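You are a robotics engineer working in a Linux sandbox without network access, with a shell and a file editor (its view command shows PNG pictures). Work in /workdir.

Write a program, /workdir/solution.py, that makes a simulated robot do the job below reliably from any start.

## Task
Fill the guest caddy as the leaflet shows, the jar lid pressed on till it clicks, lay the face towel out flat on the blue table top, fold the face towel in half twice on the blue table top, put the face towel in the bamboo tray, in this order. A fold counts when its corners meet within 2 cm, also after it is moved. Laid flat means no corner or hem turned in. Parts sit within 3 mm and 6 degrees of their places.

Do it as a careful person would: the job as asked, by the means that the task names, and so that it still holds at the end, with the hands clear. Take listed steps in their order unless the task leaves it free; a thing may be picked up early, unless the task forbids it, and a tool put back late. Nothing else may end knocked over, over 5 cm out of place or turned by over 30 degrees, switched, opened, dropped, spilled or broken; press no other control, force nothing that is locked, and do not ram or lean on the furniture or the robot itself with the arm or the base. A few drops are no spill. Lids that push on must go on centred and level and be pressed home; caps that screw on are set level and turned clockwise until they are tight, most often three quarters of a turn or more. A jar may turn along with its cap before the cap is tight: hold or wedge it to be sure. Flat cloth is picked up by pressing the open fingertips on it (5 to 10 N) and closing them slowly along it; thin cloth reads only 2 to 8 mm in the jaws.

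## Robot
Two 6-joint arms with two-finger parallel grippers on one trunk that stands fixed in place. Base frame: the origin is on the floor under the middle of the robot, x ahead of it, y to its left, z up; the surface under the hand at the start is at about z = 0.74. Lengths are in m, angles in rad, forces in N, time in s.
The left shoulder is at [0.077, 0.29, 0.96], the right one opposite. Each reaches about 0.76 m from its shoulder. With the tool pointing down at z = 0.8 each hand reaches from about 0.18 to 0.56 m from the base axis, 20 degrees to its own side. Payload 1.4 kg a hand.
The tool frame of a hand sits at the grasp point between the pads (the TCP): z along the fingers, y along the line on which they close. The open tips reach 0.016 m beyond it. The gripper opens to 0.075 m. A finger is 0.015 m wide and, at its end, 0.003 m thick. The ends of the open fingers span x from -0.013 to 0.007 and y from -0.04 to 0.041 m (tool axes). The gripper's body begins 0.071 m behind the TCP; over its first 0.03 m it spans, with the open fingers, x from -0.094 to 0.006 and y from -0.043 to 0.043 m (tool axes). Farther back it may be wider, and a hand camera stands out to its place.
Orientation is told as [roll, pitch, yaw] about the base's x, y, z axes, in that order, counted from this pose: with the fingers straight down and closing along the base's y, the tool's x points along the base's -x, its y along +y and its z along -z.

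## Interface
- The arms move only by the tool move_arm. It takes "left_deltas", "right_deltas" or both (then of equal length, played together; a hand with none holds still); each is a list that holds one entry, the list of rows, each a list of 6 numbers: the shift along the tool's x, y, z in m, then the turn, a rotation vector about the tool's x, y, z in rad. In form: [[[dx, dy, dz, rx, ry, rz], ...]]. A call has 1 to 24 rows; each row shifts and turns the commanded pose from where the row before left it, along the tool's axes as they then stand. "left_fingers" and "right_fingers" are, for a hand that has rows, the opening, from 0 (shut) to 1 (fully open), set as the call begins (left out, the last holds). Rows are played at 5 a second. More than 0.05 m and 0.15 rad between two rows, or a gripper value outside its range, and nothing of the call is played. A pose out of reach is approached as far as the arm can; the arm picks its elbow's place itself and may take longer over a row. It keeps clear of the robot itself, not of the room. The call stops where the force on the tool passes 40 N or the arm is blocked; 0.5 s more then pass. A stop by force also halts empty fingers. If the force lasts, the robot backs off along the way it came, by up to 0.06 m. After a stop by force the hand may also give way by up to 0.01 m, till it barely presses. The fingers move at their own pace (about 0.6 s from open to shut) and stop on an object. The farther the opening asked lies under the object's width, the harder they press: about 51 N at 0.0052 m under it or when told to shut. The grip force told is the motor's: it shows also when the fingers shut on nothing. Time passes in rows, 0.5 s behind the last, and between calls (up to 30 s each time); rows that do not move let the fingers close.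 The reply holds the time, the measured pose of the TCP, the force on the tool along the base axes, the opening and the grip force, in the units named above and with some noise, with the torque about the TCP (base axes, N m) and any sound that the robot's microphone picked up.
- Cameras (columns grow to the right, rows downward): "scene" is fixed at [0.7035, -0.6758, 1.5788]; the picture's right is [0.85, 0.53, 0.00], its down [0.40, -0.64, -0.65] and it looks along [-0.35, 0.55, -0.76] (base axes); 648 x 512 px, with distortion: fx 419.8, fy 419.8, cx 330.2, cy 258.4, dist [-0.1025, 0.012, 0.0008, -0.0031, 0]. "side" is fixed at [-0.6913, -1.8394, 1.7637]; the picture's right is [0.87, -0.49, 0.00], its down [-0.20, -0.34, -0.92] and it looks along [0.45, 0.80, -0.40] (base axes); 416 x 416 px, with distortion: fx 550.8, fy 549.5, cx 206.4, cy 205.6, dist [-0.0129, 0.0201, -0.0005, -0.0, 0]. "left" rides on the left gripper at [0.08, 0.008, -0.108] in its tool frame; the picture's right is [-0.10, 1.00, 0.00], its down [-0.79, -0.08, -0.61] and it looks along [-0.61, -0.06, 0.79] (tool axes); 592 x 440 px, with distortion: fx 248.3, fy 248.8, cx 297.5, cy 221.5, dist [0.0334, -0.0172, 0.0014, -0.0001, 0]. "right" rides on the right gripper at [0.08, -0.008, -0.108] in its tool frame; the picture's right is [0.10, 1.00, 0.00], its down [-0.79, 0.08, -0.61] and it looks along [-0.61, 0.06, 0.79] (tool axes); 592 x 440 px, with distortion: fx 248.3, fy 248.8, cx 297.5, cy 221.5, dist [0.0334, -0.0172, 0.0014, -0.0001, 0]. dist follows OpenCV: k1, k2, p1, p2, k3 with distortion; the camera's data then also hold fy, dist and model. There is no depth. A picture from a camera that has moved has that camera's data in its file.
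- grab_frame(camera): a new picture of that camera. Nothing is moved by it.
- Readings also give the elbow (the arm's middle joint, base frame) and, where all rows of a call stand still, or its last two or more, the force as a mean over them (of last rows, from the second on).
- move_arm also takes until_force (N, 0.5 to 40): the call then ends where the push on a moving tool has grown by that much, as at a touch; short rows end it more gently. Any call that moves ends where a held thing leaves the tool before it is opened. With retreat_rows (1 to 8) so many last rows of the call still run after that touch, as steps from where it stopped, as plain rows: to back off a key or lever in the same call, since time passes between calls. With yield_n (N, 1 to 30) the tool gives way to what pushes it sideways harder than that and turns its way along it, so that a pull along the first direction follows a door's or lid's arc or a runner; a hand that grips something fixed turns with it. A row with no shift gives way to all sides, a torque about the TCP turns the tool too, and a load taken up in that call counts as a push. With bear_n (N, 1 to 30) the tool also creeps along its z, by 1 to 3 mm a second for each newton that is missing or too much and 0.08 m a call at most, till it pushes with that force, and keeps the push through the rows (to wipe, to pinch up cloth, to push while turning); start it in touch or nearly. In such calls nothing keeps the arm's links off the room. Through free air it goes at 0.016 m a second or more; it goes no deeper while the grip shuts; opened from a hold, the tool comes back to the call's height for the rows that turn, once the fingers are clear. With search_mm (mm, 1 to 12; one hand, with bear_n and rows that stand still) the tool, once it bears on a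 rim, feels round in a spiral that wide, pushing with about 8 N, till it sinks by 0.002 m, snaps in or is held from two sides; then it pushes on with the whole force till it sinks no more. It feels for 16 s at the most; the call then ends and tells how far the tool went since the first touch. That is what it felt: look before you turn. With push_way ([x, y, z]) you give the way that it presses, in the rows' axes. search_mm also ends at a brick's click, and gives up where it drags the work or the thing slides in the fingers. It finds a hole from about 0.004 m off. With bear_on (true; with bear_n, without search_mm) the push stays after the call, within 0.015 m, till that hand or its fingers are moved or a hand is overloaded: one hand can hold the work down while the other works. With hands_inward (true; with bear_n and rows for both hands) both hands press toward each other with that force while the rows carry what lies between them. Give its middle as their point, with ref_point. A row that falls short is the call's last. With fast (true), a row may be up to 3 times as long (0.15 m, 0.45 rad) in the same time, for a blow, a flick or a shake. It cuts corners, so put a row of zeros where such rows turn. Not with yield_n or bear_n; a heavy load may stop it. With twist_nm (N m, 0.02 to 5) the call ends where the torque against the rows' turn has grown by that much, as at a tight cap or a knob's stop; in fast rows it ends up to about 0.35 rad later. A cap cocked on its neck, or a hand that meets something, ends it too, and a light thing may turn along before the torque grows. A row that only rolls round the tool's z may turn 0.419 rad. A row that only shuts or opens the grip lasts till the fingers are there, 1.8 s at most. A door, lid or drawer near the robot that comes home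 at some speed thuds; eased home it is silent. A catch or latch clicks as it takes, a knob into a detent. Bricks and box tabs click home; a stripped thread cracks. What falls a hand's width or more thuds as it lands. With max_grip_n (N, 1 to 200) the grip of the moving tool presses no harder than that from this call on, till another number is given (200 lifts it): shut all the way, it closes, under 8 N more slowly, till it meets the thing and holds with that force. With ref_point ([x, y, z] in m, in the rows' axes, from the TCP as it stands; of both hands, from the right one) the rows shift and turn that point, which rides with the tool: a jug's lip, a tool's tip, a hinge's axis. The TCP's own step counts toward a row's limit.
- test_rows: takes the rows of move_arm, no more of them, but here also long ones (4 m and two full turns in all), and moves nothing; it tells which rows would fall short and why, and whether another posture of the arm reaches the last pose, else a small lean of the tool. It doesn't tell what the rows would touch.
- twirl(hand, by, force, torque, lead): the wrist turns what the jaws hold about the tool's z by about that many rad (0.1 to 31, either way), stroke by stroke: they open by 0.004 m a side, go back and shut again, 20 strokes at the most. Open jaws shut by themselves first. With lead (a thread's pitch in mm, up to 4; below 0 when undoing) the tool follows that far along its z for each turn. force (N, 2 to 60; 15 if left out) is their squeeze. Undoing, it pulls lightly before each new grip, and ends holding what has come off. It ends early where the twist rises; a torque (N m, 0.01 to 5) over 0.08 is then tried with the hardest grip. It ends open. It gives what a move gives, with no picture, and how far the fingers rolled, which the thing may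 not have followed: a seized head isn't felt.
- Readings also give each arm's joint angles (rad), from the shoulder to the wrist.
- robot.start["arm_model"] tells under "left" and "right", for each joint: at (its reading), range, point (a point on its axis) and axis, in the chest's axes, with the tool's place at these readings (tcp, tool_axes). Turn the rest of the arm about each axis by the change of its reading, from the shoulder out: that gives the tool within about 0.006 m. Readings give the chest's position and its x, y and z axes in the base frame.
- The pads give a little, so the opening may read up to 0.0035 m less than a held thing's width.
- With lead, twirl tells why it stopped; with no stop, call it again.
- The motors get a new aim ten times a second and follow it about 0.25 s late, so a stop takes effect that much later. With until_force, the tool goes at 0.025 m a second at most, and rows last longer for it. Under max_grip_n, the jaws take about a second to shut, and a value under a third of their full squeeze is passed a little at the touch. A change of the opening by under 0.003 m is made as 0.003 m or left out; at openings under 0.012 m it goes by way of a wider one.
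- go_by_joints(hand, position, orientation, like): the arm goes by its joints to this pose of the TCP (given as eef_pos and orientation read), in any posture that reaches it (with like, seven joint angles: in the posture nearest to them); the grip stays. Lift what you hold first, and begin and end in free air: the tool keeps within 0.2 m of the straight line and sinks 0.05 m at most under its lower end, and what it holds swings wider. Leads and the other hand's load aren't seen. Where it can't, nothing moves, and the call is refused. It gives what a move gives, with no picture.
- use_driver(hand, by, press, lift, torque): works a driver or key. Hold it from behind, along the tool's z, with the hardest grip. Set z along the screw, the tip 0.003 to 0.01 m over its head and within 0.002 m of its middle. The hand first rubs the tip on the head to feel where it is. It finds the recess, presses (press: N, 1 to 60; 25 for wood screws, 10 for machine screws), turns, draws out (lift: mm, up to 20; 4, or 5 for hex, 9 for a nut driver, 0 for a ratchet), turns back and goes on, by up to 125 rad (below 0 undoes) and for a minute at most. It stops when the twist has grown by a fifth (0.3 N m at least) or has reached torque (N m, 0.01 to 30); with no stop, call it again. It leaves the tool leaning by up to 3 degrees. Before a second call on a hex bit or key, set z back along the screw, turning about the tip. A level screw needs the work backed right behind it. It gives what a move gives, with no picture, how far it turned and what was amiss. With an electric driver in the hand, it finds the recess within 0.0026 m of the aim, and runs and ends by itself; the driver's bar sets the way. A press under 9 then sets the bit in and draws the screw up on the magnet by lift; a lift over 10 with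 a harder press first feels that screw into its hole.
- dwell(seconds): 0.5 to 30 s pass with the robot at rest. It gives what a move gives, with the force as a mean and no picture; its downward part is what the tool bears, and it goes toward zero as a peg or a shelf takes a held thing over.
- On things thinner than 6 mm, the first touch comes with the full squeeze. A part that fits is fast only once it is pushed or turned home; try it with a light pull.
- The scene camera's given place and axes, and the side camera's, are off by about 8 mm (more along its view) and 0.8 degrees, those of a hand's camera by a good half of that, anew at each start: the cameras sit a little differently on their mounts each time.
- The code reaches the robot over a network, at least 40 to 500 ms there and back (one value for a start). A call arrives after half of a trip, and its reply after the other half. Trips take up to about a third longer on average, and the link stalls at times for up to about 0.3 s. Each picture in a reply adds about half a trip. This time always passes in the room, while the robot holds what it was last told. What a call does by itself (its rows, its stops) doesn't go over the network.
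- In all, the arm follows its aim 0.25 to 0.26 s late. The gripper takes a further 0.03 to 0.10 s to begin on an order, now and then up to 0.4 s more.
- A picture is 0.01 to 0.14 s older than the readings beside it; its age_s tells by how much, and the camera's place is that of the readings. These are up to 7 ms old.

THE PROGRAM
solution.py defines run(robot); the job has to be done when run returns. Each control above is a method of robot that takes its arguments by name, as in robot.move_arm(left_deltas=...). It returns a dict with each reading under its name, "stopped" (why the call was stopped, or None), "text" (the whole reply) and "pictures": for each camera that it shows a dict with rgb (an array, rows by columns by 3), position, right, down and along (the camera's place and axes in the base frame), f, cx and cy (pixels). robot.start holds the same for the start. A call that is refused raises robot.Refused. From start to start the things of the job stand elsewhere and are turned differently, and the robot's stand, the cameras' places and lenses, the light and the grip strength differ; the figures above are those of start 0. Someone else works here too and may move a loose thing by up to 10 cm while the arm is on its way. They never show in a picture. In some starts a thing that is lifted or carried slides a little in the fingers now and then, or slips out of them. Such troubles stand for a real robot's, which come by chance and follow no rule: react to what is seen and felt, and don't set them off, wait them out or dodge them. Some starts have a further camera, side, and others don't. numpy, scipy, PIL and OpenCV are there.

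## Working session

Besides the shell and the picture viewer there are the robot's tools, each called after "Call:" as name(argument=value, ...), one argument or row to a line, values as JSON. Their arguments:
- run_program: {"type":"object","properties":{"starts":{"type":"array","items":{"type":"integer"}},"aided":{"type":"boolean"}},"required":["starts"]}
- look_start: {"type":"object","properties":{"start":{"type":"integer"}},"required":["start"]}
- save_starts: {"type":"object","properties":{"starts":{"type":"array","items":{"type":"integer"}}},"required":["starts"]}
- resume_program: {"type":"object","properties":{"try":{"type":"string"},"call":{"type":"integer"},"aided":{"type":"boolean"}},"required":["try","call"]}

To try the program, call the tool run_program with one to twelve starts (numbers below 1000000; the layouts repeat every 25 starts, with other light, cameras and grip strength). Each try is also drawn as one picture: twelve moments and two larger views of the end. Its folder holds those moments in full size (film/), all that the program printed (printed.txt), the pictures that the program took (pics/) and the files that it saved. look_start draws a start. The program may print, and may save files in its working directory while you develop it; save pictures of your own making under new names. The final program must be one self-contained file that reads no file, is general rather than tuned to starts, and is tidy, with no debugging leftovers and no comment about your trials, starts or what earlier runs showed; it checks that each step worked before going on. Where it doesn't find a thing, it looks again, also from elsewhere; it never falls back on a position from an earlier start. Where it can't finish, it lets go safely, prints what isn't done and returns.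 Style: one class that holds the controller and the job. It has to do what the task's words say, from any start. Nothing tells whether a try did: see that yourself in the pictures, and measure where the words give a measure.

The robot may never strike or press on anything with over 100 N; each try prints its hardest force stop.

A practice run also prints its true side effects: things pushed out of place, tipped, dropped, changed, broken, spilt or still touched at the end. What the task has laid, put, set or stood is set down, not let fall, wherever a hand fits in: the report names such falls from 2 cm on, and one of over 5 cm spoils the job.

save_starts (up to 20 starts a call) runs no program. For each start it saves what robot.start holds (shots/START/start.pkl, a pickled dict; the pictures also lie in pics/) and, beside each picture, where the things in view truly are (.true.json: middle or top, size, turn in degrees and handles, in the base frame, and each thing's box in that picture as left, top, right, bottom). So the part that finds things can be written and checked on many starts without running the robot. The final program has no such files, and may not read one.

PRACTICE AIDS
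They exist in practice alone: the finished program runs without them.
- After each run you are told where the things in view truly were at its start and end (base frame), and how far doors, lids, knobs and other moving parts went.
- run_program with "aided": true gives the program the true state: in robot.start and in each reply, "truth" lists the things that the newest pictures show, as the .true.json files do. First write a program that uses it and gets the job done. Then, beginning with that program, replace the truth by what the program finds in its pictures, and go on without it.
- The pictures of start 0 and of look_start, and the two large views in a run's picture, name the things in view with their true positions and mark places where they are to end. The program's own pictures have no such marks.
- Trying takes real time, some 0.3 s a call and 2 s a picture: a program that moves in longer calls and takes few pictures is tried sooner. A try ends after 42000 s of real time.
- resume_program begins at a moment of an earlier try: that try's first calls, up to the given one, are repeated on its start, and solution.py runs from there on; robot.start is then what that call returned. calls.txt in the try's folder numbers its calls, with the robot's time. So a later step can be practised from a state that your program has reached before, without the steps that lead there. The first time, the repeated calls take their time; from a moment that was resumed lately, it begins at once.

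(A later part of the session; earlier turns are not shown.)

```bash
cd /workdir; sed -n 260,302p src/70_towel.py; echo ------; cat dev/x30.py; echo ------; cat dev/xw.py; echo -----; cat dev/spy.py
```

```text
                         heading(corner.inward) + SIDE[hand] * twist, but=but)

    def put_spot(self, hand, corner, twist):
        """Where a hand that took a corner with this twist has it just above its place."""
        yaw = heading(corner.inward) + SIDE[hand] * twist
        shutting = yawed(yaw)[:2, 1]
        across = np.sign(shutting @ corner.inward) * shutting
        tip = at(corner.xy + (INSET + 0.003) * corner.inward + BITE * across, TABLE + 0.015)
        spot = self.spot(hand, [corner], tip, yaw, opening=0.025)
        return spot and Record(**vars(spot), outward=-0.018 * across)

    def pair(self, options):
        """The cheapest of each hand's options that keep the arms apart on their way; or None."""
        shares = np.linspace(0.0, 1.0, 4)
        for plan in sorted((dict(zip(options, choice)) for choice in product(*options.values())),
                           key=plan_cost):
            takes, puts = ([getattr(plan[hand], end) for hand in HANDS] for end in ("take", "put"))
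            lines = swung([spot.tip for spot in takes], [spot.tip for spot in puts], shares)
            if all(self.apart({hand: tip_at(at(line[i], CLOTH), tool_axes(
                    *take.attitude + share * (put.attitude - take.attitude)))
                    for hand, line, take, put in zip(HANDS, lines, takes, puts)}, PINCH) > 0.02
                   for i, share in enumerate(shares)):
                return plan
        return None

    def plan_lay(self, hem, square):
        """How the hands take a hem and lay it along the near side of the square; or None.  With
        its ends the other way round, the towel is turned over."""
        plans = []
        for over in (0, 1):
            options = {hand: [] for hand in HANDS}
            for hand, end, goal in zip(HANDS, np.roll(hem.ends, over), corners_of(square)):
                for twist, cost in TWISTS.items():
                    take = self.take_spot(hand, end, twist + over * np.pi / 2)
                    put = take and self.put_spot(hand, goal, twist)
                    if put:
                        cost *= max(1.0, end.turn / 1.6)
                        options[hand].append(Record(take=take, put=put,
                                                    cost=cost + take.cost + put.cost + 0.3 * over))
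            plans.append(self.pair(options))
        return min(filter(None, plans), key=plan_cost, default=None)

    def best_lay(self, found, square):
------
# after each second fold: carries from the table to the table, by several sides and in several ways
T_END = 950
RNG = [None]
def pick(*v): return v[RNG[0].integers(len(v))]
def true_w(J):
    c = tw(J); return 1.0 if c is None else norm(c[:, None, :2] - c[:, :2]).max()
class Again(Exception): pass
_see2 = GuestCaddyJob.see_towel
def see_towel(J, *a):
    if _T[0] > T_END + 130 * (STEP[0] in ('f1', 'f2', 'tray')): raise SystemError('limit')
    return _see2(J, *a)
_scoop = GuestCaddyJob.scoop
def scoop(J, corner, inward, *a):
    r = _scoop(J, corner, inward, *a); log('BITE', im([r[1] @ inward, r[1] @ turned_left(inward)]), 'pitch', r[0][1]); return r
def layer_gap(J, q, lie): return np.array([0.0 if true_w(J) < .045 else 1.0, 0.0])
_nc = neat_corners
def neat_corners(cloth, lie, slack=0.0):
    return _nc(cloth, lie, slack + ({id(FLAT): 0.0, id(HALF): 0.004}.get(id(lie), 0.012) if inspect.stack()[1].function == 'do_towel' else 0.0))
TAKES = dict(T0=SCOOPS[4], T2=((0.06, 0.24, 0.021, 0.007), (0.036, 0.5, 0.03, 0.0086), (0.024, 0.8, 0.04, 0.0086), (0.0, 0.8, 0.046, 0.011)))
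def shift_quarter(J, q, square, family, along, roll, drag):
    hand = 'right'
    def frame(left):
        ahead = -turned_left(left)
        return dict(open=(2, left, -ahead), closed=(3, -left, -ahead), near=(1, ahead, left))[family]
    i, inward, way = frame(leftwards(q))
    (yaw, pitch), grip = J.scoop(q[i], inward, along * way, 4)
    sign, bite, beside = np.sign(yawed(yaw)[:2, 1] @ inward), grip @ inward, grip @ way
    ahead, left = np.eye(2)
    goal = [max(J.table_edge() + 0.045, 0.32), max(J.things['tray'].p[1] + 0.175, -0.3)] + 0.15 * np.array([left, 0 * left, ahead, ahead + left])
    _, inward2, way2 = frame(left)
    hanging, end = 0.15 - bite, goal[i] + bite * inward2 + beside * way2
    J.carry({hand: [J.tip(hand) + at(far * inward, height) for far, height in ((0.02, 0.06), (0.07, hanging + 0.01), (0.09, hanging + 0.06))]},
            {hand: np.array([yaw, pitch, sign * 0.22])}, 0.015)
    def lead(stations, roll, step, **options):
        if not J.holds_cloth(hand, 4): raise Trouble("a layer of the towel has slipped out")
        J.carry({hand: [at(end + (share * hanging + more) * inward2, TABLE + height - 0.005) for share, more, height in stations]},
                {hand: np.array([heading(sign * inward2) - np.pi / 2, pitch, sign * roll])}, step, **options)
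    lead([(1, drag, hanging + 0.06)], 0.3, 0.02, rest=3)
    lead([(1, drag, hanging + 0.03), (0.75, drag, 0.92 * hanging), (0.28, drag * 0.9, 0.48 * hanging), (0.08, drag * 0.4, 0.035), (0.0, 0.0, 0.027)], roll, 0.012)
    J.let_slip({hand: -0.04 * inward2}, 0.055)
    return goal
def put_in_tray(J, q, square):
    for n in range(6):
        v = dict(family=pick(*FAMILIES), along=0.075, roll=pick(0.45, 0.8), drag=pick(0.012, 0.04)); take = pick(*TAKES)
        SCOOPS[4] = TAKES[take]; STEP[:] = 'tray', 0; log('CARRY', n, take, v)
        try: q = shift_quarter(J, q, square, **v)
        except Trouble as e:
            log('TROUBLE carry', e); J.put_cloth_down(square)
        rel(J, 'carry.end')
        cloth = J.see_towel(q, QUARTER.level); q = _nc(cloth, QUARTER, 0.02)
        if q is None or true_w(J) > 0.05: break
    STEP[:] = 'tug', 0
    with suppress(Trouble): J.shake_out(cloth, J.towel_place(), cloth.middle + [-0.1, 0.1], DEEP)
    raise Again
for _n in ('see_towel', 'put_in_tray', 'layer_gap', 'scoop'): setattr(GuestCaddyJob, _n, globals()[_n])
FAMILIES = ('closed',) * 3 + ('near',) * 3 + ('open',)
def main(robot):
    n = start_number(robot); LIMIT[0] = 100; RNG[0] = np.random.default_rng(n)
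    J = towel_job(robot)
    while True:
        with suppress(Again): J.do_towel()
run = tapped(main)
------

import os, re, functools, zlib
def im(v): return (np.asarray(v) * 1000).round().astype(int).tolist()
def jaws(J): return mm([J.reading[h + '_opening'] for h in HANDS])
def tw(J):
    J.robot.grab_frame(camera='scene'); t = J.robot.thing('face towel')
    return None if t is None else np.array(t['own_corners'])
def rel(J, tag):
    c = tw(J)
    if c is None: return log(tag, 'no truth')
    d = norm(c[:, None, :2] - c[:, :2])
    log(tag, im(c), 'open', J.robot.thing('face towel')['lies_open'], 'near', im(np.sort(d, 1)[:, 1]), 'wide', im(d.max()), jaws(J), [im(J.tip(h)) for h in HANDS if J.tip(h)[2] < .795])
    return c
STEP = ['', 0]
def stage(name, tag):
    f = getattr(GuestCaddyJob, name)
    def g(J, *a, **k):
        STEP[:] = tag, 0
        if tag == 'lay': log('LAY', {h: (im(o.take.tip[:2]), o.take.attitude.round(2).tolist(), o.put.attitude[:2].round(2).tolist()) for h, o in a[0].items()})
        else: log('STEP', tag, a[2:] if tag == 'tug' else '')
        try: return f(J, *a, **k)
        except Trouble as e: log('TROUBLE', tag, e); raise
        finally: rel(J, tag + '.end')
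    setattr(GuestCaddyJob, name, g)
for n, t in dict(lay='lay', tug='tug', fold_once='f1', fold_again='f2', put_in_tray='tray', put_cloth_down='down').items(): stage(n, t)
def after(name, tags):
    f = getattr(GuestCaddyJob, name)
    def g(J, *a, **k):
        r = f(J, *a, **k); STEP[1] += 1
        if STEP[0] in tags and inspect.stack()[1].function != 'let_slip': rel(J, '%s.%s%d' % (STEP[0], name[0], STEP[1]))
        return r
    setattr(GuestCaddyJob, name, g)
after('pinch', ('lay', 'f1', 'tug')); after('scoop', ('f2', 'even', 'tray')); after('carry', ('f2', 'even', 'tray'))
def _seen(J, cl, *a):
    q = quadrangle(cl); rel(J, 'look')
    return f"neat {[n for n, lie in enumerate((FLAT, HALF, QUARTER, STORED)) if neat_corners(cl, lie) is not None]} seen {cl.seen.mean():.2f} area {cl.area:.4f} " + (f"{im(q.corners)} sides {im(q.sides)} missing {im(q.missing)} misfit {im(q.misfit)} rag {[im(raggedness(cl, q.corners, i)) for i in (1, 2, 3)] if q.missing.max() < .03 else ''}" if q else '') + f" hems {[round(float(h.doubt), 1) for h in sorted(hems(cl), key=lambda h: h.doubt)[:3]]}"
spy('see_towel', _seen)
def _logged(f):
    def g(v, c, *a, **k):
        r = f(v, c, *a, **k); log('near', v.hand, im(r), im(r - c.xy)); return r
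    return g
near_corner = _logged(near_corner); square_corner = _logged(square_corner)
LIMIT = [14]
_see = GuestCaddyJob.see_towel
def see_towel(J, *a):
    LIMIT[0] -= 1
    if LIMIT[0] < 0: raise SystemError('limit')
    return _see(J, *a)
GuestCaddyJob.see_towel = see_towel
def start_number(robot):
    m = re.search(r'start(\d+)', os.getcwd()); log('cwd', os.getcwd())
    return int(m.group(1)) if m else zlib.crc32(repr(robot.start['left_joint angles']).encode() + repr(robot.start['right_eef_pos']).encode())
def vary(name, **k):
    log('VARIANT', name, k); setattr(GuestCaddyJob, name, functools.partialmethod(getattr(GuestCaddyJob, name), **k))
def towel_job(robot):
    J = GuestCaddyJob(robot)
    J.find(['caddy', 'tray'], HANDS)
    for n in SEATS:
        t = true_of(J, n)
        if t: J.things[n] = Record(p=t[0], axes=yawed(t[1]))
    return J
-----

TRUE_NAME = dict(dish='soap dish', soap='guest soap', jar='balm jar', lid='jar lid', bottle='lotion bottle', mug='tooth mug', caddy='guest caddy', tray='bamboo tray')
def mm(v): return np.round(np.asarray(v) * 1000, 1).tolist()
def true_of(J, name):
    t = next((t for t in J.robot.truth or [] if t['name'] == TRUE_NAME[name] and 'centre' in t), None)
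    return t and (np.array([*t['centre'][:2], t['foot_top_z'][0]]), np.radians(t['yaw'] + 90), t['tilt'])
def versus(J, name):
    t, th = true_of(J, name), J.things.get(name)
    if not t or not th: return f'{name} none'
    per = SHAPES[name].period
    return f"{name} {mm(th.p - t[0])}" + (' %.1fdeg' % np.degrees(wrap(heading(th.axes[:, 0]) - t[1], min(per, np.pi))) if per else '')
def in_seat(J, name):
    t, c = true_of(J, name), true_of(J, 'caddy')
    if not t or not c: return 'no truth'
    return f"T {mm((t[0] - c[0]) @ yawed(c[1]) - [0, SEATS[name][0], SEATS[name][1]])} yaw {np.degrees(wrap(t[1] - c[1], np.pi)):.0f} tilt {t[2]}"
def spy(name, say):
    if not hasattr(GuestCaddyJob, name): return
    f = getattr(GuestCaddyJob, name)
    def g(self, *a, **k):
        try: r = f(self, *a, **k)
        except Trouble as e:
            if not getattr(e, 'told', 0): log('TROUBLE in', name, e); e.told = 1
            raise
        try: s = say(self, r, *a, **k)
        except Exception as e: s = 'spy error %r' % e
        if s is not None: log(name, s)
        return r
    setattr(GuestCaddyJob, name, g)
def short(r): return r and {k: np.round(v, 3).tolist() for k, v in vars(r).items() if isinstance(v, (float, int, np.floating))}
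FIT = [None]
_fc = fit_closely
def fit_closely(*a, **k):
    FIT[:] = _fc(*a, **k), FIT[0]; return FIT[0]
SETTLE = [0, 0]
_settle = GuestCaddyJob.settle
def settle(J, h, pose, *a, **k):
    SETTLE[:] = _T[1], mm(J.pose(h)[0] - pose[0]); return _settle(J, h, pose, *a, **k)
GuestCaddyJob.settle = settle
def fitted(): return f'share {FIT[0].share:.2f} n {FIT[0].count}'
spy('find', lambda J, r, names, *a, **k: [versus(J, n) for n in J.things] + [J.table_front])
spy('see_part', lambda J, r, views, n, *a: f'{n} ' + ('%.2f z%.3f' % (J.things[n].score, J.things[n].p[2]) + ' LYING' * int(lies(n, J.things[n])) if r else 'NOT FOUND'))
spy('fit_part', lambda J, r, v, n, *a: f'{versus(J, n)} {fitted()} tilt {np.degrees(tilt_of(J.things[n].axes)):.0f} {v.landmarks}')
spy('plan_hold', lambda J, r, n, *a, **k: f'{n} {r and (HOLDS[n].grips + HOLDS[n].righting).index(r.grip)} {short(r)}' if inspect.stack()[2].function == 'approach' else None)
spy('see_held', lambda J, r, v, n: f'{n} ' + ' '.join(f"{'*' * int(norm(v.tcp + v.tool @ J.held[n].p - f.p) < 1e-6)}{f.share:.2f}/{f.count} {np.round(np.r_[f.twist[:3] @ v.tool, f.twist[3:] @ v.tool][[1, 3, 5]] * 1000).astype(int).tolist()}" for f in FIT[1::-1]) + f' {v.landmarks} E {mm((v.tcp + v.tool @ J.held[n].p - J.seat(n).p) @ J.seat(n).axes)} {in_seat(J, n)}')
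spy('settle', lambda J, r, h, pose, *a, **k: f'tries {_T[1] - SETTLE[0]} err {mm(J.pose(h)[0] - pose[0])} from {SETTLE[1]} ' + ''.join(in_seat(J, n) for n in J.held) if len(J.seated) < 6 and 'dish' in J.things else None)
spy('grip', lambda J, r, o, *a, **k: [(J.reading[h + '_opening'], J.reading[h + '_finger_force']) for h in o] if len(J.seated) < 6 else None)
spy('go', lambda J, r, h, *p, **k: f"press {k['press']} err {mm(J.pose(h)[0] - p[-1][0])} F {J.force(h)} " + ''.join(in_seat(J, n) for n in J.held) if k.get('press') else None)
spy('goes_home', lambda J, r, n, *a: f'{n} {r}')
spy('set_down', lambda J, r, n, *a: f'{versus(J, n)}')
spy('make_room', lambda J, r, n, *a: f'{n} {r}')
spy('move', lambda J, r, paths, *a, **k: ('carry ' + str([np.round(p * 1000).astype(int).tolist() for p, _ in paths['left']])) if J.held and inspect.stack()[2].function == 'travel' and len(paths['left']) > 1 else None)
for _n in ('travel', 'pick', 'approach', 'stand_up', 'insert', 'free_hand'): spy(_n, lambda J, r, *a, **k: None)
spy('check_seated', lambda J, r, n: f'DONE {n} {in_seat(J, n)} est {mm((J.things[n].p - J.seat(n).p) @ J.seat(n).axes)} {versus(J, "caddy")}')
_free = GuestCaddyJob.free_hand
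def free_hand(J):
    if J.held or getattr(J, 'last_free', None) == len(J.seated):
        J.robot.grab_frame(camera='scene'); log('SCENE', [(t['name'].split()[-1], mm(t['centre']), t['tilt']) for t in J.robot.truth or [] if t['name'] in TRUE_NAME.values() and 'centre' in t])
    J.last_free = len(J.seated)
    return _free(J)
GuestCaddyJob.free_hand = free_hand
STATES = {}
_look = GuestCaddyJob.look
def look(self, hand):
    STATES[_T[1] + 1] = pickle.dumps({k: v for k, v in vars(self).items() if k not in ('robot', 'arms') and k != 'reading'} | {'reading': {k: v for k, v in self.reading.items() if k not in ('pictures', 'text')}})
    pickle.dump(STATES, open('states.pkl', 'wb'))
    return _look(self, hand)
GuestCaddyJob.look = look
```

```bash
cd /workdir; cat dev/g4.py; echo -----; cat dev/g8.py; echo -----; cat dev/x27.py; cat src/90_job.py; cat dev/x20.py
```

```text
# cycles: variants and offsets (f ahead, o inward) after f1, f2 and in the tray
import re,glob,ast,sys,numpy as np
N=np.linalg.norm; ROWS=[]
def I(v): return np.round(v).astype(int).tolist()
for d in sorted(sum((glob.glob('/workdir/runs/%s_start*'%r) for r in sys.argv[1:]),[])):
    s=d.split('start')[-1]; c=None; r=None
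    for l in open(d+'/log.txt'):
        m=re.match(r'\[(\d+) \d+\] (\S+) (\[\[.*?\]\]) open (\S+) .*wide (\d+) \[(.*?)\] (.*)',l)
        if 'VARIANT slant' in l or ('STEP f1' in l and (r is None or 'o' in r)):
            r=dict(s=s,call=l[1:l.index(' ')],slant=l.split()[-1] if 'VARIANT' in l else '-'); ROWS.append(r)
        if 'STEP f1' in l:
            k=np.argsort(np.arctan2(*(c-c.mean(0))[:,1::-1].T)); o=np.roll(k,-np.argmin(c[k,:2]@[1,-1])); c0=c[o,:2]; r['o']=o[[1,2,3,0]]
            u0=c0[0]-c0[1]+c0[3]-c0[2]; u0/=N(u0); r['skew']=((c0[2]+c0[3]-c0[0]-c0[1])/2)@u0
        if r is None: 
            if m: c=np.array(ast.literal_eval(m[3]),float)
            continue
        for v in ('short','roll'):
            if 'VARIANT '+v in l: r[v]=l.split()[-1]
        if '] GAP' in l: w=l.split(); r['g'+w[3]]=int(w[-3])
        if not m: continue
        c=np.array(ast.literal_eval(m[3]),float)
        if 'o' not in r: continue
        E=c[r['o']]
        if m[2]=='f1.p1':
            r['j1']=m[6].replace(' ',''); tips=np.array(ast.literal_eval(m[7]))[:,:2]; a0=np.array([u0[1],-u0[0]])
            if len(tips)==2: r['off']=I([(tips[0]-(c0[0]+c0[3])/2)@a0,(tips[1]-(c0[1]+c0[2])/2)@a0])
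        if m[2]=='f1.end' and 'j1' in r:
            u=(E[2]+E[3]-E[0]-E[1])[:2]; u/=N(u); A=np.array([[u[1],-u[0]],u]); r['R']=I((E[1]-E[0])[:2]@A.T); r['L']=I((E[2]-E[3])[:2]@A.T)
        if m[2]=='f2.s1': r['j2']=m[6].split()[-1]
        if m[2]=='tray.s1': r['j4']=m[6].split()[-1]
        if m[2]=='f2.end': r['f2']=(int(m[5]),I(((E[1:]-E[0])[:,:2]@A.T).T),I(E[:,2]-740))
        if m[2]=='tray.end': r['tr']=(int(m[5]),I(((E[1:]-E[0])[:,:2]@np.array([[0,-1],[1,0]]).T).T),I(E[:,2]-745))
if __name__=='__main__':
  for r in sorted(ROWS,key=lambda r:r['slant']):
    g=lambda k:str(r.get(k,'')).replace(' ','')
    print('%s@%-3s %s sk%3d off%-7s j%-7s R%-9s L%-9s'%(r['s'],r['call'],r['slant'],r.get('skew',0),g('off'),g('j1'),g('R'),g('L')),*(['|',g('short')[3:],'j'+g('j2'),g('f2'),'g'+g('gtable')] if 'f2' in r else []),*(['|',g('roll'),'j'+g('j4'),g('tr'),'g'+g('gtray')] if 'tr' in r else []))
-----
# table carries: offsets of TR, TL, BL from BR (f ahead, o inward = left) before and after
import re,glob,ast,sys,numpy as np
N=np.linalg.norm; ROWS=[]
def I(v): return str(np.round(v).astype(int).tolist()).replace(' ','')
for d in sorted(sum((glob.glob('/workdir/runs/%s_start*'%r) for r in sys.argv[1:] if r[0].isdigit()),[])):
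    s=d.split('start')[-1]; c=None; o=None; r=None; A=np.eye(2)
    for l in open(d+'/log.txt'):
        m=re.match(r'\[(\d+) \d+\] (\S+) (\[\[.*?\]\]) open (\S+) .*wide (\d+) \[(.*?)\] (.*)',l)
        if 'STEP f1' in l:
            k=np.argsort(np.arctan2(*(c-c.mean(0))[:,1::-1].T)); o=np.roll(k,-np.argmin(c[k,:2]@[1,-1]))[[1,2,3,0]]
        if '] CARRY' in l:
            w=l.split(None,5); r=dict(s=s,call=w[0][1:],n=int(w[3]),take=w[4],**ast.literal_eval(w[5]),before=(c[o,:2]-c[o[0],:2])@A.T,note=''); ROWS.append(r)
        if r and 'after' not in r and ('TROUBLE carry' in l or '] STOP' in l): r['note']+=l[l.index(']')+1:].strip()[:60]+'; '
        if not m: continue
        c=np.array(ast.literal_eval(m[3]),float)
        if m[2]=='f1.end': E=c[o]; u=(E[2]+E[3]-E[0]-E[1])[:2]; u/=N(u); A=np.array([[u[1],-u[0]],u])
        if m[2]=='tray.s1' and r: r['jaw']=float(m[6].split()[-1])
        if m[2]=='carry.end': A=np.eye(2); r['after']=c[o,:2]-c[o[0],:2]; r['z']=c[o,2]-740
W=lambda e:N(e[:,None]-e,axis=-1).max()
if __name__=='__main__':
  for r in (ROWS if 'seq' in sys.argv else sorted(ROWS,key=lambda r:(r['family'],r['take'],r['roll'],r['drag']))):
    if 'after' in r: b,a=r['before'],r['after']; print('%s@%-3s %d %-6s %s r%.2f d%2d j%4.1f w%2d>%-3d f%-13s>%-14s o%-13s>%-14s z%s'%(r['s'],r['call'],r['n'],r['family'],r['take'],r['roll'],r['drag']*1000,r.get('jaw',0),W(b),W(a),I(b[1:,0]),I(a[1:,0]),I(b[1:,1]),I(a[1:,1]),I(r['z'])),r['note'][-70:])
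-----
# towel cycles with variants; the gates are only logged, and the truth decides what goes on
T_END = 900
RNG = [None]; ORDER = [None]
def pick(*v): return v[RNG[0].integers(len(v))]
def true_w(J):
    c = tw(J); return 1.0 if c is None else norm(c[:, None, :2] - c[:, :2]).max()
_see2 = GuestCaddyJob.see_towel
def see_towel(J, *a):
    if _T[0] > T_END + 130 * (STEP[0] in ('f1', 'f2', 'tray')): raise SystemError('limit')
    return _see2(J, *a)
_f1, _f2, _pit, _gap, _scoop = (getattr(GuestCaddyJob, n) for n in ('fold_once', 'fold_again', 'put_in_tray', 'layer_gap', 'scoop'))
def fold_once(J, *a):
    global SLANT
    SLANT = pick(*SLANTS); log('VARIANT slant', SLANT); return _f1(J, *a)
def fold_again(J, *a):
    global SHORT
    SHORT = pick(*SHORTS); log('VARIANT short', SHORT); return _f2(J, *a)
def put_in_tray(J, *a):
    global PUT_ROLL
    PUT_ROLL = pick(*ROLLS); log('VARIANT roll', PUT_ROLL); return _pit(J, *a)
def scoop(J, corner, inward, *a):
    r = _scoop(J, corner, inward, *a); log('BITE', im([r[1] @ inward, r[1] @ turned_left(inward)]), 'pitch', r[0][1]); return r
def layer_gap(J, q, lie):
    g = _gap(J, q, lie); w = true_w(J); log('GAP', 'tray' if lie is STORED else 'table', im(g), im(norm(g)), 'true', im(w))
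    return np.array([0.0 if w < .032 else 1.0, 0.0])
_nc = neat_corners
def neat_corners(cloth, lie, slack=0.0):
    return _nc(cloth, lie, slack + (0.004 if lie is not FLAT and inspect.stack()[1].function == 'do_towel' else 0.0))
for _n in ('see_towel', 'fold_once', 'fold_again', 'put_in_tray', 'layer_gap', 'scoop'): setattr(GuestCaddyJob, _n, globals()[_n])
SLANTS, SHORTS, ROLLS = (.2, .3, .4), (.013, .019), (.5, .7)
def main(robot):
    n = start_number(robot); LIMIT[0] = 100; RNG[0] = np.random.default_rng(n)
    if n % 25 in (1, 6, 15):
        J = towel_job(robot)
    else:
        J = GuestCaddyJob(robot); J.look_around()
        for name in SEATS: J.seat_part(name)
        log('PARTS', [n + in_seat(J, n)[1:] for n in SEATS])
    while True:
        J.do_towel(); rel(J, 'END')
        if _T[0] > T_END - 150: break
        with suppress(Trouble):
            cloth = J.see_towel(J.things['tray'].p[:2] + 0.17 * SQUARE, STORED.level)
            J.shake_out(cloth, J.towel_place(), cloth.middle + [0.1, 0.1], DEEP)
    J.park(*HANDS)
run = tapped(main)

    # ------------------------------------------------------------------------ the job

    def look_around(self):
        with suppress(Trouble):
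            self.find([*LANDMARK, *SEATS], HANDS)
        if any(name not in self.things for name in LANDMARK):
            raise Trouble("cannot find the caddy and the tray")
        self.park("right")

    def do_job(self):
        steps = [("find the things", self.look_around)]
        steps += [(f"put the {name} in its place", partial(self.seat_part, name)) for name in SEATS]
        steps += [("fold the towel and put it in the tray", self.do_towel)]
        try:
            while steps:
                steps[0][1]()
                del steps[0]
        except (Trouble, self.robot.Refused) as trouble:
            print(f"Giving up: {trouble}.  Not done:", "; ".join(words for words, _ in steps))
        else:
            print("The job is done.")
        with suppress(Trouble, self.robot.Refused):
            if self.held:
                self.free_hand()
            self.park(*HANDS)


def run(robot):
    GuestCaddyJob(robot).do_job()
def main(robot):
    J = GuestCaddyJob(robot)
    J.do_job(); rel(J, 'END'); log('PARTS', [n + in_seat(J, n)[1:] for n in SEATS])
run = tapped(main)
```

```bash
cd /workdir/dev; python g4.py 075 076 | cut -c1-200; ls ../runs | sed 's/_start.*//' | uniq -c | tail -15
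```

```text
506@74  - sk -3 off[2,-5]  j3.9,3.2 R[7,-2]    L[12,1]    |  j4.2 (35,[[8,19,2],[-1,-19,12]],[3,7,13,32]) g
506@272 - sk  1 off[1,0]   j3.9,3.9 R[10,6]    L[6,4]     |  j4.6 (26,[[9,21,18],[6,-1,20]],[3,6,10,19]) g
515@74  - sk  2 off[-3,0]  j4.0,3.9 R[9,6]     L[4,5]     |  j4.0 (27,[[8,10,6],[7,-6,21]],[3,4,7,20]) g
515@350 - sk 10 off[-6,-2] j4.5,4.3 R[37,19]   L[4,20]   
526@136 - sk -3 off[-3,3]  j3.9,3.9 R[9,3]     L[6,1]     |  j4.7 (20,[[10,10,8],[2,-10,10]],[3,7,27,35]) g
526@493 - sk  0 off[-1,1]  j3.6,3.6 R[8,1]     L[8,-2]    |  j4.4 (16,[[8,2,0],[0,-3,13]],[3,8,22,22]) g
531@78  - sk -5 off[-1,-6] j4.0,3.0 R[8,-10]   L[18,-6]   |  j4.2 (25,[[7,5,-14],[-11,-10,1]],[3,9,19,22]) g
531@249 - sk  6 off[-1,5]  j3.8,3.9 R[5,5]     L[5,5]     |  j8.5 (23,[[6,15,14],[9,-1,18]],[3,5,5,21]) g
531@412 - sk -1 off[-3,5]  j3.0,3.7 R[7,-1]    L[5,-1]    |  j4.4 (20,[[7,4,-4],[-2,-9,9]],[3,10,15,36]) g
540@77  - sk  0 off[2,2]   j4.2,3.9 R[11,26]   L[-34,23] 
540@190 - sk  2 off[-3,-1] j4.8,3.7 R[5,4]     L[8,-1]    |  j3.7 (27,[[5,5,-5],[4,-10,15]],[3,6,8,29]) g
540@379 - sk  0 off[0,0]   j4.2,3.7 R[14,11]   L[-8,13]  
551@69  - sk -4 off[-3,-1] j3.7,3.9 R[9,-1]    L[4,-3]    |  j4.7 (27,[[10,-10,-2],[-1,-19,2]],[3,8,27,22]) g
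551@438 - sk -4 off[1,-1]  j3.7,3.9 R[7,-1]    L[5,-2]    |  j4.3 (24,[[7,1,-9],[-1,-15,7]],[3,9,11,27]) g
565@100 - sk  8 off[-2,3]  j4.0,4.7 R[7,8]     L[4,5]     |  j4.3 (26,[[7,8,8],[9,-7,20]],[3,5,6,30]) g
565@281 - sk-12 off[3,-4]  j4.0,4.7 R[6,21]    L[-30,17] 
565@390 - sk -3 off[2,-1]  j4.0,4.0 R[9,0]     L[8,2]     |  j4.0 (26,[[8,11,-1],[4,-7,16]],[3,7,12,29]) g
601@192 - sk  3 off[-4,-3] j2.5,4.0 R[14,7]    L[7,5]     |  j4.7 (24,[[15,9,10],[7,-9,15]],[3,7,11,31]) g
601@519 - sk  0 off        j        R          L         
626@103 - sk  3 off[-3,3]  j3.6,3.8 R[6,4]     L[7,3]     |  j4.2 (18,[[6,1,-1],[4,-2,16]],[3,6,15,22]) g
626@360 - sk  1 off        j        R          L         
626@412 - sk  0 off[-6,-3] j3.8,3.6 R[5,-4]    L[11,-4]   |  j4.4 (21,[[6,3,-2],[-3,-12,8]],[3,8,16,21]) g
651@141 - sk -3 off[-1,0]  j3.6,3.8 R[8,1]     L[3,3]     |  j5.1 (22,[[9,-10,-4],[1,-11,7]],[3,8,15,24]) g
651@453 - sk  4 off[1,4]   j3.9,3.8 R[7,1]     L[6,0]     |  j4.6 (30,[[8,20,23],[1,-5,19]],[3,7,21,19]) g
676@73  - sk -2 off[1,0]   j3.6,3.8 R[9,2]     L[7,3]     |  j4.9 (37,[[9,-7,-4],[2,-22,15]],[3,7,19,29]) g
440@84  0.2 sk 13 off[2,0]   j4.6,3.4 R[2,2]     L[5,-1]    | 19 j4.2 (22,[[2,12,3],[2,-8,12]],[3,8,12,23]) g26 | 0.7 j9.9 (171,[[-25,-8,-19],[-167,-171,-151]],[15,3,8,22]) g
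440@237 0.2 sk 13 off[0,3]   j3.8,4.2 R[0,-1]    L[1,-4]    | 19 j4.6 (199,[[5,17,35],[15,-1,196]],[3,8,4,3]) g
451@448 0.2 sk  0 off[-1,6]  j3.8,2.4 R[-31,-22] L[1,-25]  
456@339 0.2 sk -5 off[4,-4]  j4.1,3.8 R[23,1]    L[-1,0]    | 13 j4.6 (41,[[23,15,10],[2,-19,22]],[3,3,19,20]) g34
457@191 0.2 sk  0 off[5,0]   j3.9,3.6 R[-2,0]    L[-2,2]    | 13 j4.3 (15,[[-3,-9,-1],[1,-5,8]],[3,9,17,25]) g16 | 0.5 j11.7 (29,[[7,1,14],[6,-22,-8]],[3,8,19,35]) g
465@76  0.2 sk -2 off        j        R          L         
465@298 0.2 sk -5 off[5,-1]  j3.4,4.0 R[-1,-6]   L[-4,-2]   | 13 j3.8 (27,[[2,-9,-8],[4,-20,6]],[4,9,9,25]) g27 | 0.5 j15.4 (25,[[1,-5,0],[1,-15,9]],[3,9,6,24]) g26
490@207 0.2 sk  9 off[4,2]   j3.5,3.8 R[-9,-14]  L[-2,-15]  | 13 j4.2 (28,[[-8,-11,-18],[-13,-26,-8]],[4,7,7,42]) g23 | 0.7 j11.0 (26,[[9,9,13],[-14,-24,-10]],[3,3,4,18]) g
440@389 0.3 sk -7 off[2,3]   j3.8,4.6 R[4,-2]    L[0,-4]    | 13 j4.9 (23,[[7,18,17],[-2,-5,16]],[3,10,17,29]) g21 | 0.7 j11.4 (29,[[0,15,28],[-13,-17,-5]],[7,5,7,26]) g
447@181 0.3 sk 10 off[7,0]   j3.6,3.6 R[11,5]    L[-1,4]    | 19 j4.1 (27,[[11,-7,5],[4,-8,16]],[3,5,29,20]) g
451@397 0.3 sk -2 off        j        R          L         
456@88  0.3 sk -5 off[0,-8]  j4.1,3.5 R[43,-26]  L[2,-5]    | 13 j6.5 (49,[[43,37,30],[-23,-27,-5]],[2,3,16,27]) g22
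456@213 0.3 sk -9 off[1,-7]  j3.8,3.8 R[25,-4]   L[-18,-10] | 13 j3.8 (30,[[24,13,27],[-5,-9,13]],[3,8,13,14]) g
481@75  0.3 sk -5 off[0,-2]  j2.7,3.5 R[9,-12]   L[15,-8]  
481@404 0.3 sk -3 off[4,-4]  j3.5,3.5 R[7,-1]    L[5,-8]    | 19 j4.5 (20,[[6,18,12],[-2,3,16]],[3,9,22,27]) g21 | 0.7 j14.3 (27,[[6,19,21],[-15,-19,-5]],[3,12,27,42]) g20
490@51  0.3 sk 16 off[-3,4]  j3.8,3.2 R[1,-4]    L[2,-7]    | 13 j4.0 (16,[[2,5,3],[-1,-4,12]],[3,9,15,27]) g17 | 0.5 j13.8 (17,[[-1,2,6],[-6,-10,7]],[3,8,13,26]) g23
501@263 0.3 sk  1 off[4,-4]  j3.7,3.7 R[13,-1]   L[-8,-6]   | 19 j4.6 (27,[[12,12,21],[-1,0,17]],[3,9,15,18]) g
501@380 0.3 sk -8 off[6,-5]  j3.7,3.9 R[-6,-14]  L[-19,-13] | 13 j4.5 (20,[[-7,-11,-3],[-12,-17,-2]],[3,7,12,32]) g14 | 0.5 j11.2 (31,[[-10,-17,-3],[-18,-26,-20]],[3,3,3,25]) g4
444@223 0.4 sk  1 off[2,2]   j3.6,4.1 R[6,-3]    L[0,-2]    | 19 j (281,[[6,-6,-7],[-3,278,275]],[3,7,9,3]) g
451@117 0.4 sk  4 off[3,-4]  j2.7,3.0 R[-6,-14]  L[11,-16] 
453@307 0.4 sk -1 off[0,-2]  j2.7,3.0 R[19,-6]   L[13,-11]  | 13 j4.6 (25,[[19,20,3],[-7,-12,5]],[3,3,17,33]) g20 | 0.7 j10.6 (44,[[16,23,20],[-33,-38,-30]],[9,3,7,34]) g4
465@123 0.4 sk  3 off[1,3]   j4.0,3.6 R[-3,-4]   L[-2,-7]   | 13 j4.2 (21,[[-3,3,1],[-3,-20,-3]],[3,7,10,23]) g24 | 0.5 j9.7 (34,[[-9,6,12],[6,-25,-19]],[3,7,3,29]) g14
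476@160 0.4 sk -4 off[5,2]   j3.6,4.1 R[10,-5]   L[-9,-5]   | 13 j5.6 (27,[[10,9,19],[-4,-25,-4]],[3,9,22,19]) g
481@214 0.4 sk -6 off[2,-5]  j2.7,2.7 R[-8,-15]  L[12,-18] 
490@395 0.4 sk 16 off[-1,0]  j4.6,4.2 R[-4,-9]   L[3,-9]    | 13 j3.8 (16,[[-2,3,-4],[-8,-10,4]],[3,8,13,26]) g18 | 0.7 j12.2 (16,[[-4,2,-2],[-14,-16,-8]],[3,3,8,26]) g
501@66  0.4 sk -2 off[2,-1]  j3.5,3.5 R[9,-4]    L[3,-3]    | 19 j4.8 (59,[[9,-12,11],[-3,-41,13]],[3,7,3,14]) g
      1 064
      1 065
      1 066
      1 067
      1 068
      1 069
      1 070
      1 071
      1 072
      1 073
      1 074
     12 075
     12 076
      1 077
      1 078
```

```bash
cd /workdir/dev; cat > g9.py <<'E'
# time course of f2: BL-TL offset (f, o, z) and TL, BL relative to the tip
import re,glob,ast,sys,numpy as np
N=np.linalg.norm
def I(v): return str(np.round(v).astype(int).tolist()).replace(' ','')
for d in sorted(sum((glob.glob('/workdir/runs/%s_start*'%r) for r in sys.argv[1:]),[])):
    s=d.split('start')[-1]; c=None; o=None; out=[]
    for l in open(d+'/log.txt'):
        m=re.match(r'\[(\d+) \d+\] (\S+) (\[\[.*?\]\]) open (\S+) .*wide (\d+) \[(.*?)\] (.*)',l)
        if 'STEP f1' in l:
            k=np.argsort(np.arctan2(*(c-c.mean(0))[:,1::-1].T)); o=np.roll(k,-np.argmin(c[k,:2]@[1,-1]))[[1,2,3,0]]
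        if not m: continue
        c=np.array(ast.literal_eval(m[3]),float)
        if m[2]=='f1.end': E=c[o]; u=(E[2]+E[3]-E[0]-E[1])[:2]; u/=N(u); A=np.array([[u[1],-u[0],0],[*u,0],[0,0,1]]); out=[I(A@(E[3]-E[2]))]
        if m[2].startswith('f2.'):
            E=c[o]; tips=ast.literal_eval(m[7]); out.append(m[2][3:]+':'+I(A@(E[3]-E[2]))+('t'+I(A@(E[2]-tips[-1])) if tips and m[2]!='f2.end' else ''))
            if m[2]=='f2.end': print(s,*out,'TL',I(A@(E[2]-E[0])))
E
python g9.py 076
```

```text
506 [-12,-1,-5] s1:[-2,5,-35]t[24,17,31] c2:[-11,34,-18] c3:[-4,35,8]t[31,-28,12] end:[-17,31,19] TL [19,-19,10]
506 [-6,-4,-5] s1:[-8,-4,-17]t[39,14,27] c2:[-9,5,-16] c3:[-8,12,-8]t[44,-19,18] end:[-3,21,9] TL [21,-1,7]
515 [-4,-5,-6] s1:[-13,13,-26]t[28,13,21] c2:[-4,21,-23] c3:[-7,21,-12]t[31,-18,17] end:[-4,27,13] TL [10,-6,4]
526 [-6,-1,-8] s1:[-9,6,-13]t[40,8,22] c2:[-20,20,0] c3:[-18,12,8]t[45,-14,12] end:[-2,20,8] TL [10,-10,24]
526 [-8,2,-3] s1:[-13,-2,-12]t[41,12,18] c2:[-14,6,-4] c3:[-15,5,-3]t[44,-8,18] end:[-2,16,0] TL [2,-3,19]
531 [-18,6,0] s1:[-19,-12,3]t[41,18,2] c2:[-26,8,-17] c3:[-24,21,-4]t[48,-16,12] end:[-20,11,3] TL [5,-10,16]
531 [-5,-5,-10] s1:[-9,8,-17]t[41,8,14] c2:[-11,30,-6] c3:[0,29,19]t[32,-19,1] end:[-1,19,16] TL [15,-1,2]
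531 [-5,1,-5] s1:[-18,8,-29]t[36,10,26] c2:[-24,25,-24] c3:[-22,29,-3]t[37,-14,18] end:[-8,19,21] TL [4,-9,12]
540 [-8,1,-5] s1:[-13,19,-36]t[25,7,27] c2:[-14,39,-21] c3:[-19,32,10]t[27,-19,18] end:[-10,25,21] TL [5,-10,5]
551 [-4,3,-8] s1:[-2,10,-14]t[40,2,17] c2:[-2,7,-9] c3:[-3,9,0]t[43,-7,0] end:[7,21,-5] TL [-10,-19,24]
551 [-5,2,-9] s1:[-12,6,-7]t[40,9,14] c2:[-9,16,-7] c3:[-13,28,11]t[37,-19,5] end:[-10,22,16] TL [1,-15,8]
565 [-4,-5,-6] s1:[-17,8,-30]t[26,15,19] c2:[-27,31,-33] c3:[-25,45,2]t[26,-19,10] end:[-1,26,24] TL [8,-7,3]
565 [-8,-2,-4] s1:[-11,11,-18]t[25,12,24] c2:[-18,34,-12] c3:[-19,31,12]t[28,-16,15] end:[-13,23,17] TL [11,-7,9]
601 [-7,-5,-7] s1:[-12,6,-31]t[40,12,29] c2:[-17,24,-20] c3:[-12,17,-1]t[46,-18,18] end:[0,24,20] TL [9,-9,8]
626 [-7,-3,-6] s1:[-9,-4,-10]t[39,16,19] c2:[-11,10,-7] c3:[-11,13,1]t[45,-17,13] end:[-2,18,7] TL [1,-2,12]
626 [-11,4,-13] s1:[-10,-5,-17]t[34,16,19] c2:[-9,6,-9] c3:[-13,5,-4]t[39,-6,18] end:[-5,20,5] TL [3,-12,13]
651 [-3,-3,-10] s1:[-2,5,-12]t[34,8,22] c2:[-4,10,-7] c3:[-5,7,0]t[37,-17,18] end:[6,18,9] TL [-10,-11,12]
651 [-6,0,-6] s1:[-4,-4,-5]t[44,17,3] c2:[-4,1,-6] c3:[-7,5,4]t[53,-2,11] end:[3,24,-2] TL [20,-5,18]
676 [-7,-3,-8] s1:[-4,2,-16]t[41,2,17] c2:[-6,14,-16] c3:[-6,18,-8]t[43,-9,10] end:[3,37,10] TL [-7,-22,16]
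```

```bash
cd /workdir/dev; grep -n "SLANT" -r src_075 | head; diff src_075/70_towel.py ../src/70_towel.py | head -120; ls
```

```text
src_075/35_cloth.py:13:SLANT = 0.28
src_075/70_towel.py:401:                             heading(inward) + SLANT + twist, pitches=(0.3, 0.45, 0.6, 0.7))
27a28,30
>     def table_edge(self):
>         return self.table_front or self.things["tray"].p[0] - SHAPES["tray"].size[0]
> 
37,38c40
<         edge = self.table_front or self.things["tray"].p[0] - SHAPES["tray"].size[0]
<         front = max(edge + 0.01, STAND.half[0] + 0.03)
---
>         front = max(self.table_edge() + 0.01, STAND.half[0] + 0.03)
188c190,191
<         hand, sign, stages = "right", np.sign(inward[1]), SCOOPS[layers]
---
>         hand, stages = "right", SCOOPS[layers]
>         sign = np.sign(wrap(heading(inward) - self.bearing(hand, corner + along)))
226a230,236
>     def safely_on_table(self, square, hands):
>         """The square; but farther from the table's edge where the hands hold several layers, for the
>         towel then hangs doubled and spreads out beyond them."""
>         if all(self.reading[hand + "_opening"] < 0.0048 for hand in hands):
>             return square
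>         return square + [max(0.0, self.table_edge() + 0.085 - square[:, 0].min()), 0.0]
> 
232c242
<         for hand, corner in zip(ends, corners_of(square)):
---
>         for hand, corner in zip(ends, corners_of(self.safely_on_table(square, hanging))):
305a316,317
>         self.pinch(takes)
>         shift = (self.safely_on_table(square, HANDS) - square)[0]
308c320
<             return at(puts[hand].tip[:2] + far * ahead, TABLE + height)
---
>             return at(puts[hand].tip[:2] + shift + far * ahead, TABLE + height)
310c322
<         beyond = next((far for far in np.arange(DRAG + 0.025, 0.02, -0.01) if all(
---
>         beyond = next((far for far in np.arange(DRAG + 0.025, -0.03, -0.01) if all(
312,313c324
<             for hand in HANDS)), 0.02)
<         self.pinch(takes)
---
>             for hand in HANDS)), -0.03)
345c356
<                 self.put_cloth_down(square, HANDS[::1 if end in (None, hand) else -1])
---
>                 self.put_cloth_down(square + [inset - INSET, 0.0], HANDS[::1 if end in (None, hand) else -1])
401c412
<                              heading(inward) + SLANT + twist, pitches=(0.3, 0.45, 0.6, 0.7))
---
>                              heading(inward) + twist, pitches=(0.3, 0.45, 0.6, 0.7))
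438c449
<         hand, left = "right", leftwards(half)
---
>         hand, left = "right", unit(half[0] - half[1])
441d451
<         bite, beside = -grip @ left, grip @ ahead
445c455
<             end = at(goal.xy + (beside + 0.001) * ahead + SHORT * left, TABLE + 0.02)
---
>             end = at(start[:2] + ((goal.xy - start[:2]) @ left + SHORT) * left, TABLE + 0.02)
458c468,469
<         self.let_slip({hand: -(bite + 0.004) * left}, 0.024)
---
>         self.settle(hand, tip_at(arc([1.0])[0], tool_axes(*leaning(put_roll)[hand])), 0.002, 2)
>         self.let_slip({hand: (grip @ left - 0.004) * left}, 0.024)
base.py
build.sh
cam.py
colstat.py
cs
do1.txt
do2.txt
do3.txt
do4.txt
do5.txt
do6.txt
do7.txt
do8.txt
drops.py
e1.py
e2.py
e3.py
e3x.py
ed.py
errm.py
f1p.py
f2.py
firsts.py
folds.py
g2.py
g3.py
g4.py
g5.py
g6.py
g7.py
g8.py
g9.py
harness.py
hp.py
last.sh
lays.py
ld.py
lg.sh
lib.py
lk.py
looks_052.pkl
looks_053.pkl
looks_054.pkl
looks_055.pkl
mk_held.py
mk_looks.py
mk_tab.py
montage.py
pics.py
qc.py
qc_052.pkl
qc_053.pkl
qc_055.pkl
rf.sh
rh.sh
rr.sh
rs.py
rs2.py
see.sh
seq.sh
sights.py
sim.py
smoke.py
snaps.sh
spy.py
src_050
src_054
src_055
src_056
src_057
src_066
src_071
src_073
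src_075
src_old_api
stack.py
t_a.py
t_arms.py
t_ch.py
t_cl.py
t_cl2.py
t_cor.py
t_d30.py
t_dry.py
t_err.py
t_ev.py
t_f1.py
t_f1s.py
t_f2.py
t_f3.py
t_fall.py
t_filt.py
t_fing.py
t_flat.py
t_flat2.py
t_flip.py
t_fric.py
t_full.py
t_h3.py
t_half.py
t_half2.py
t_half3.py
t_hang.py
t_heap.py
t_held.py
t_held2.py
t_held3.py
t_held4.py
t_hv.py
t_js.py
t_kp.py
t_lab.py
t_lag.py
t_lag2.py
t_lag3.py
t_lay.py
t_lay2.py
t_lays.py
t_leaf.py
t_looks.py
t_low.py
t_miss.py
t_near.py
t_ov.py
t_own.py
t_pe.py
t_pin.py
t_pj.py
t_plan.py
t_plan2.py
t_plan3.py
t_press.py
t_put.py
t_qc.py
t_raw.py
t_res.py
t_ridge.py
t_right.py
t_room.py
t_sc.py
t_scoop.py
t_seat.py
t_self.py
t_self2.py
t_self3.py
t_sh2.py
t_sh3.py
t_shape.py
t_side.py
t_slip.py
t_stack.py
t_steps.py
t_tm.py
t_top.py
t_tp.py
t_tr.py
t_tr2.py
t_trial.py
t_trial2.py
t_ts.py
t_tw.py
t_two.py
t_why.py
tt.py
v0.py
view
x1.py
x10.py
x11.py
x12.py
x13.py
x14.py
x2.py
x20.py
x21.py
x22.py
x23.py
x24.py
x25.py
x26.py
x27.py
x27r.py
x28r.py
x29r.py
x3.py
x30.py
x31r.py
x4.py
x5.py
x6.py
x7.py
x8.py
x9.py
xc.py
xr.py
xt.py
xw.py
```

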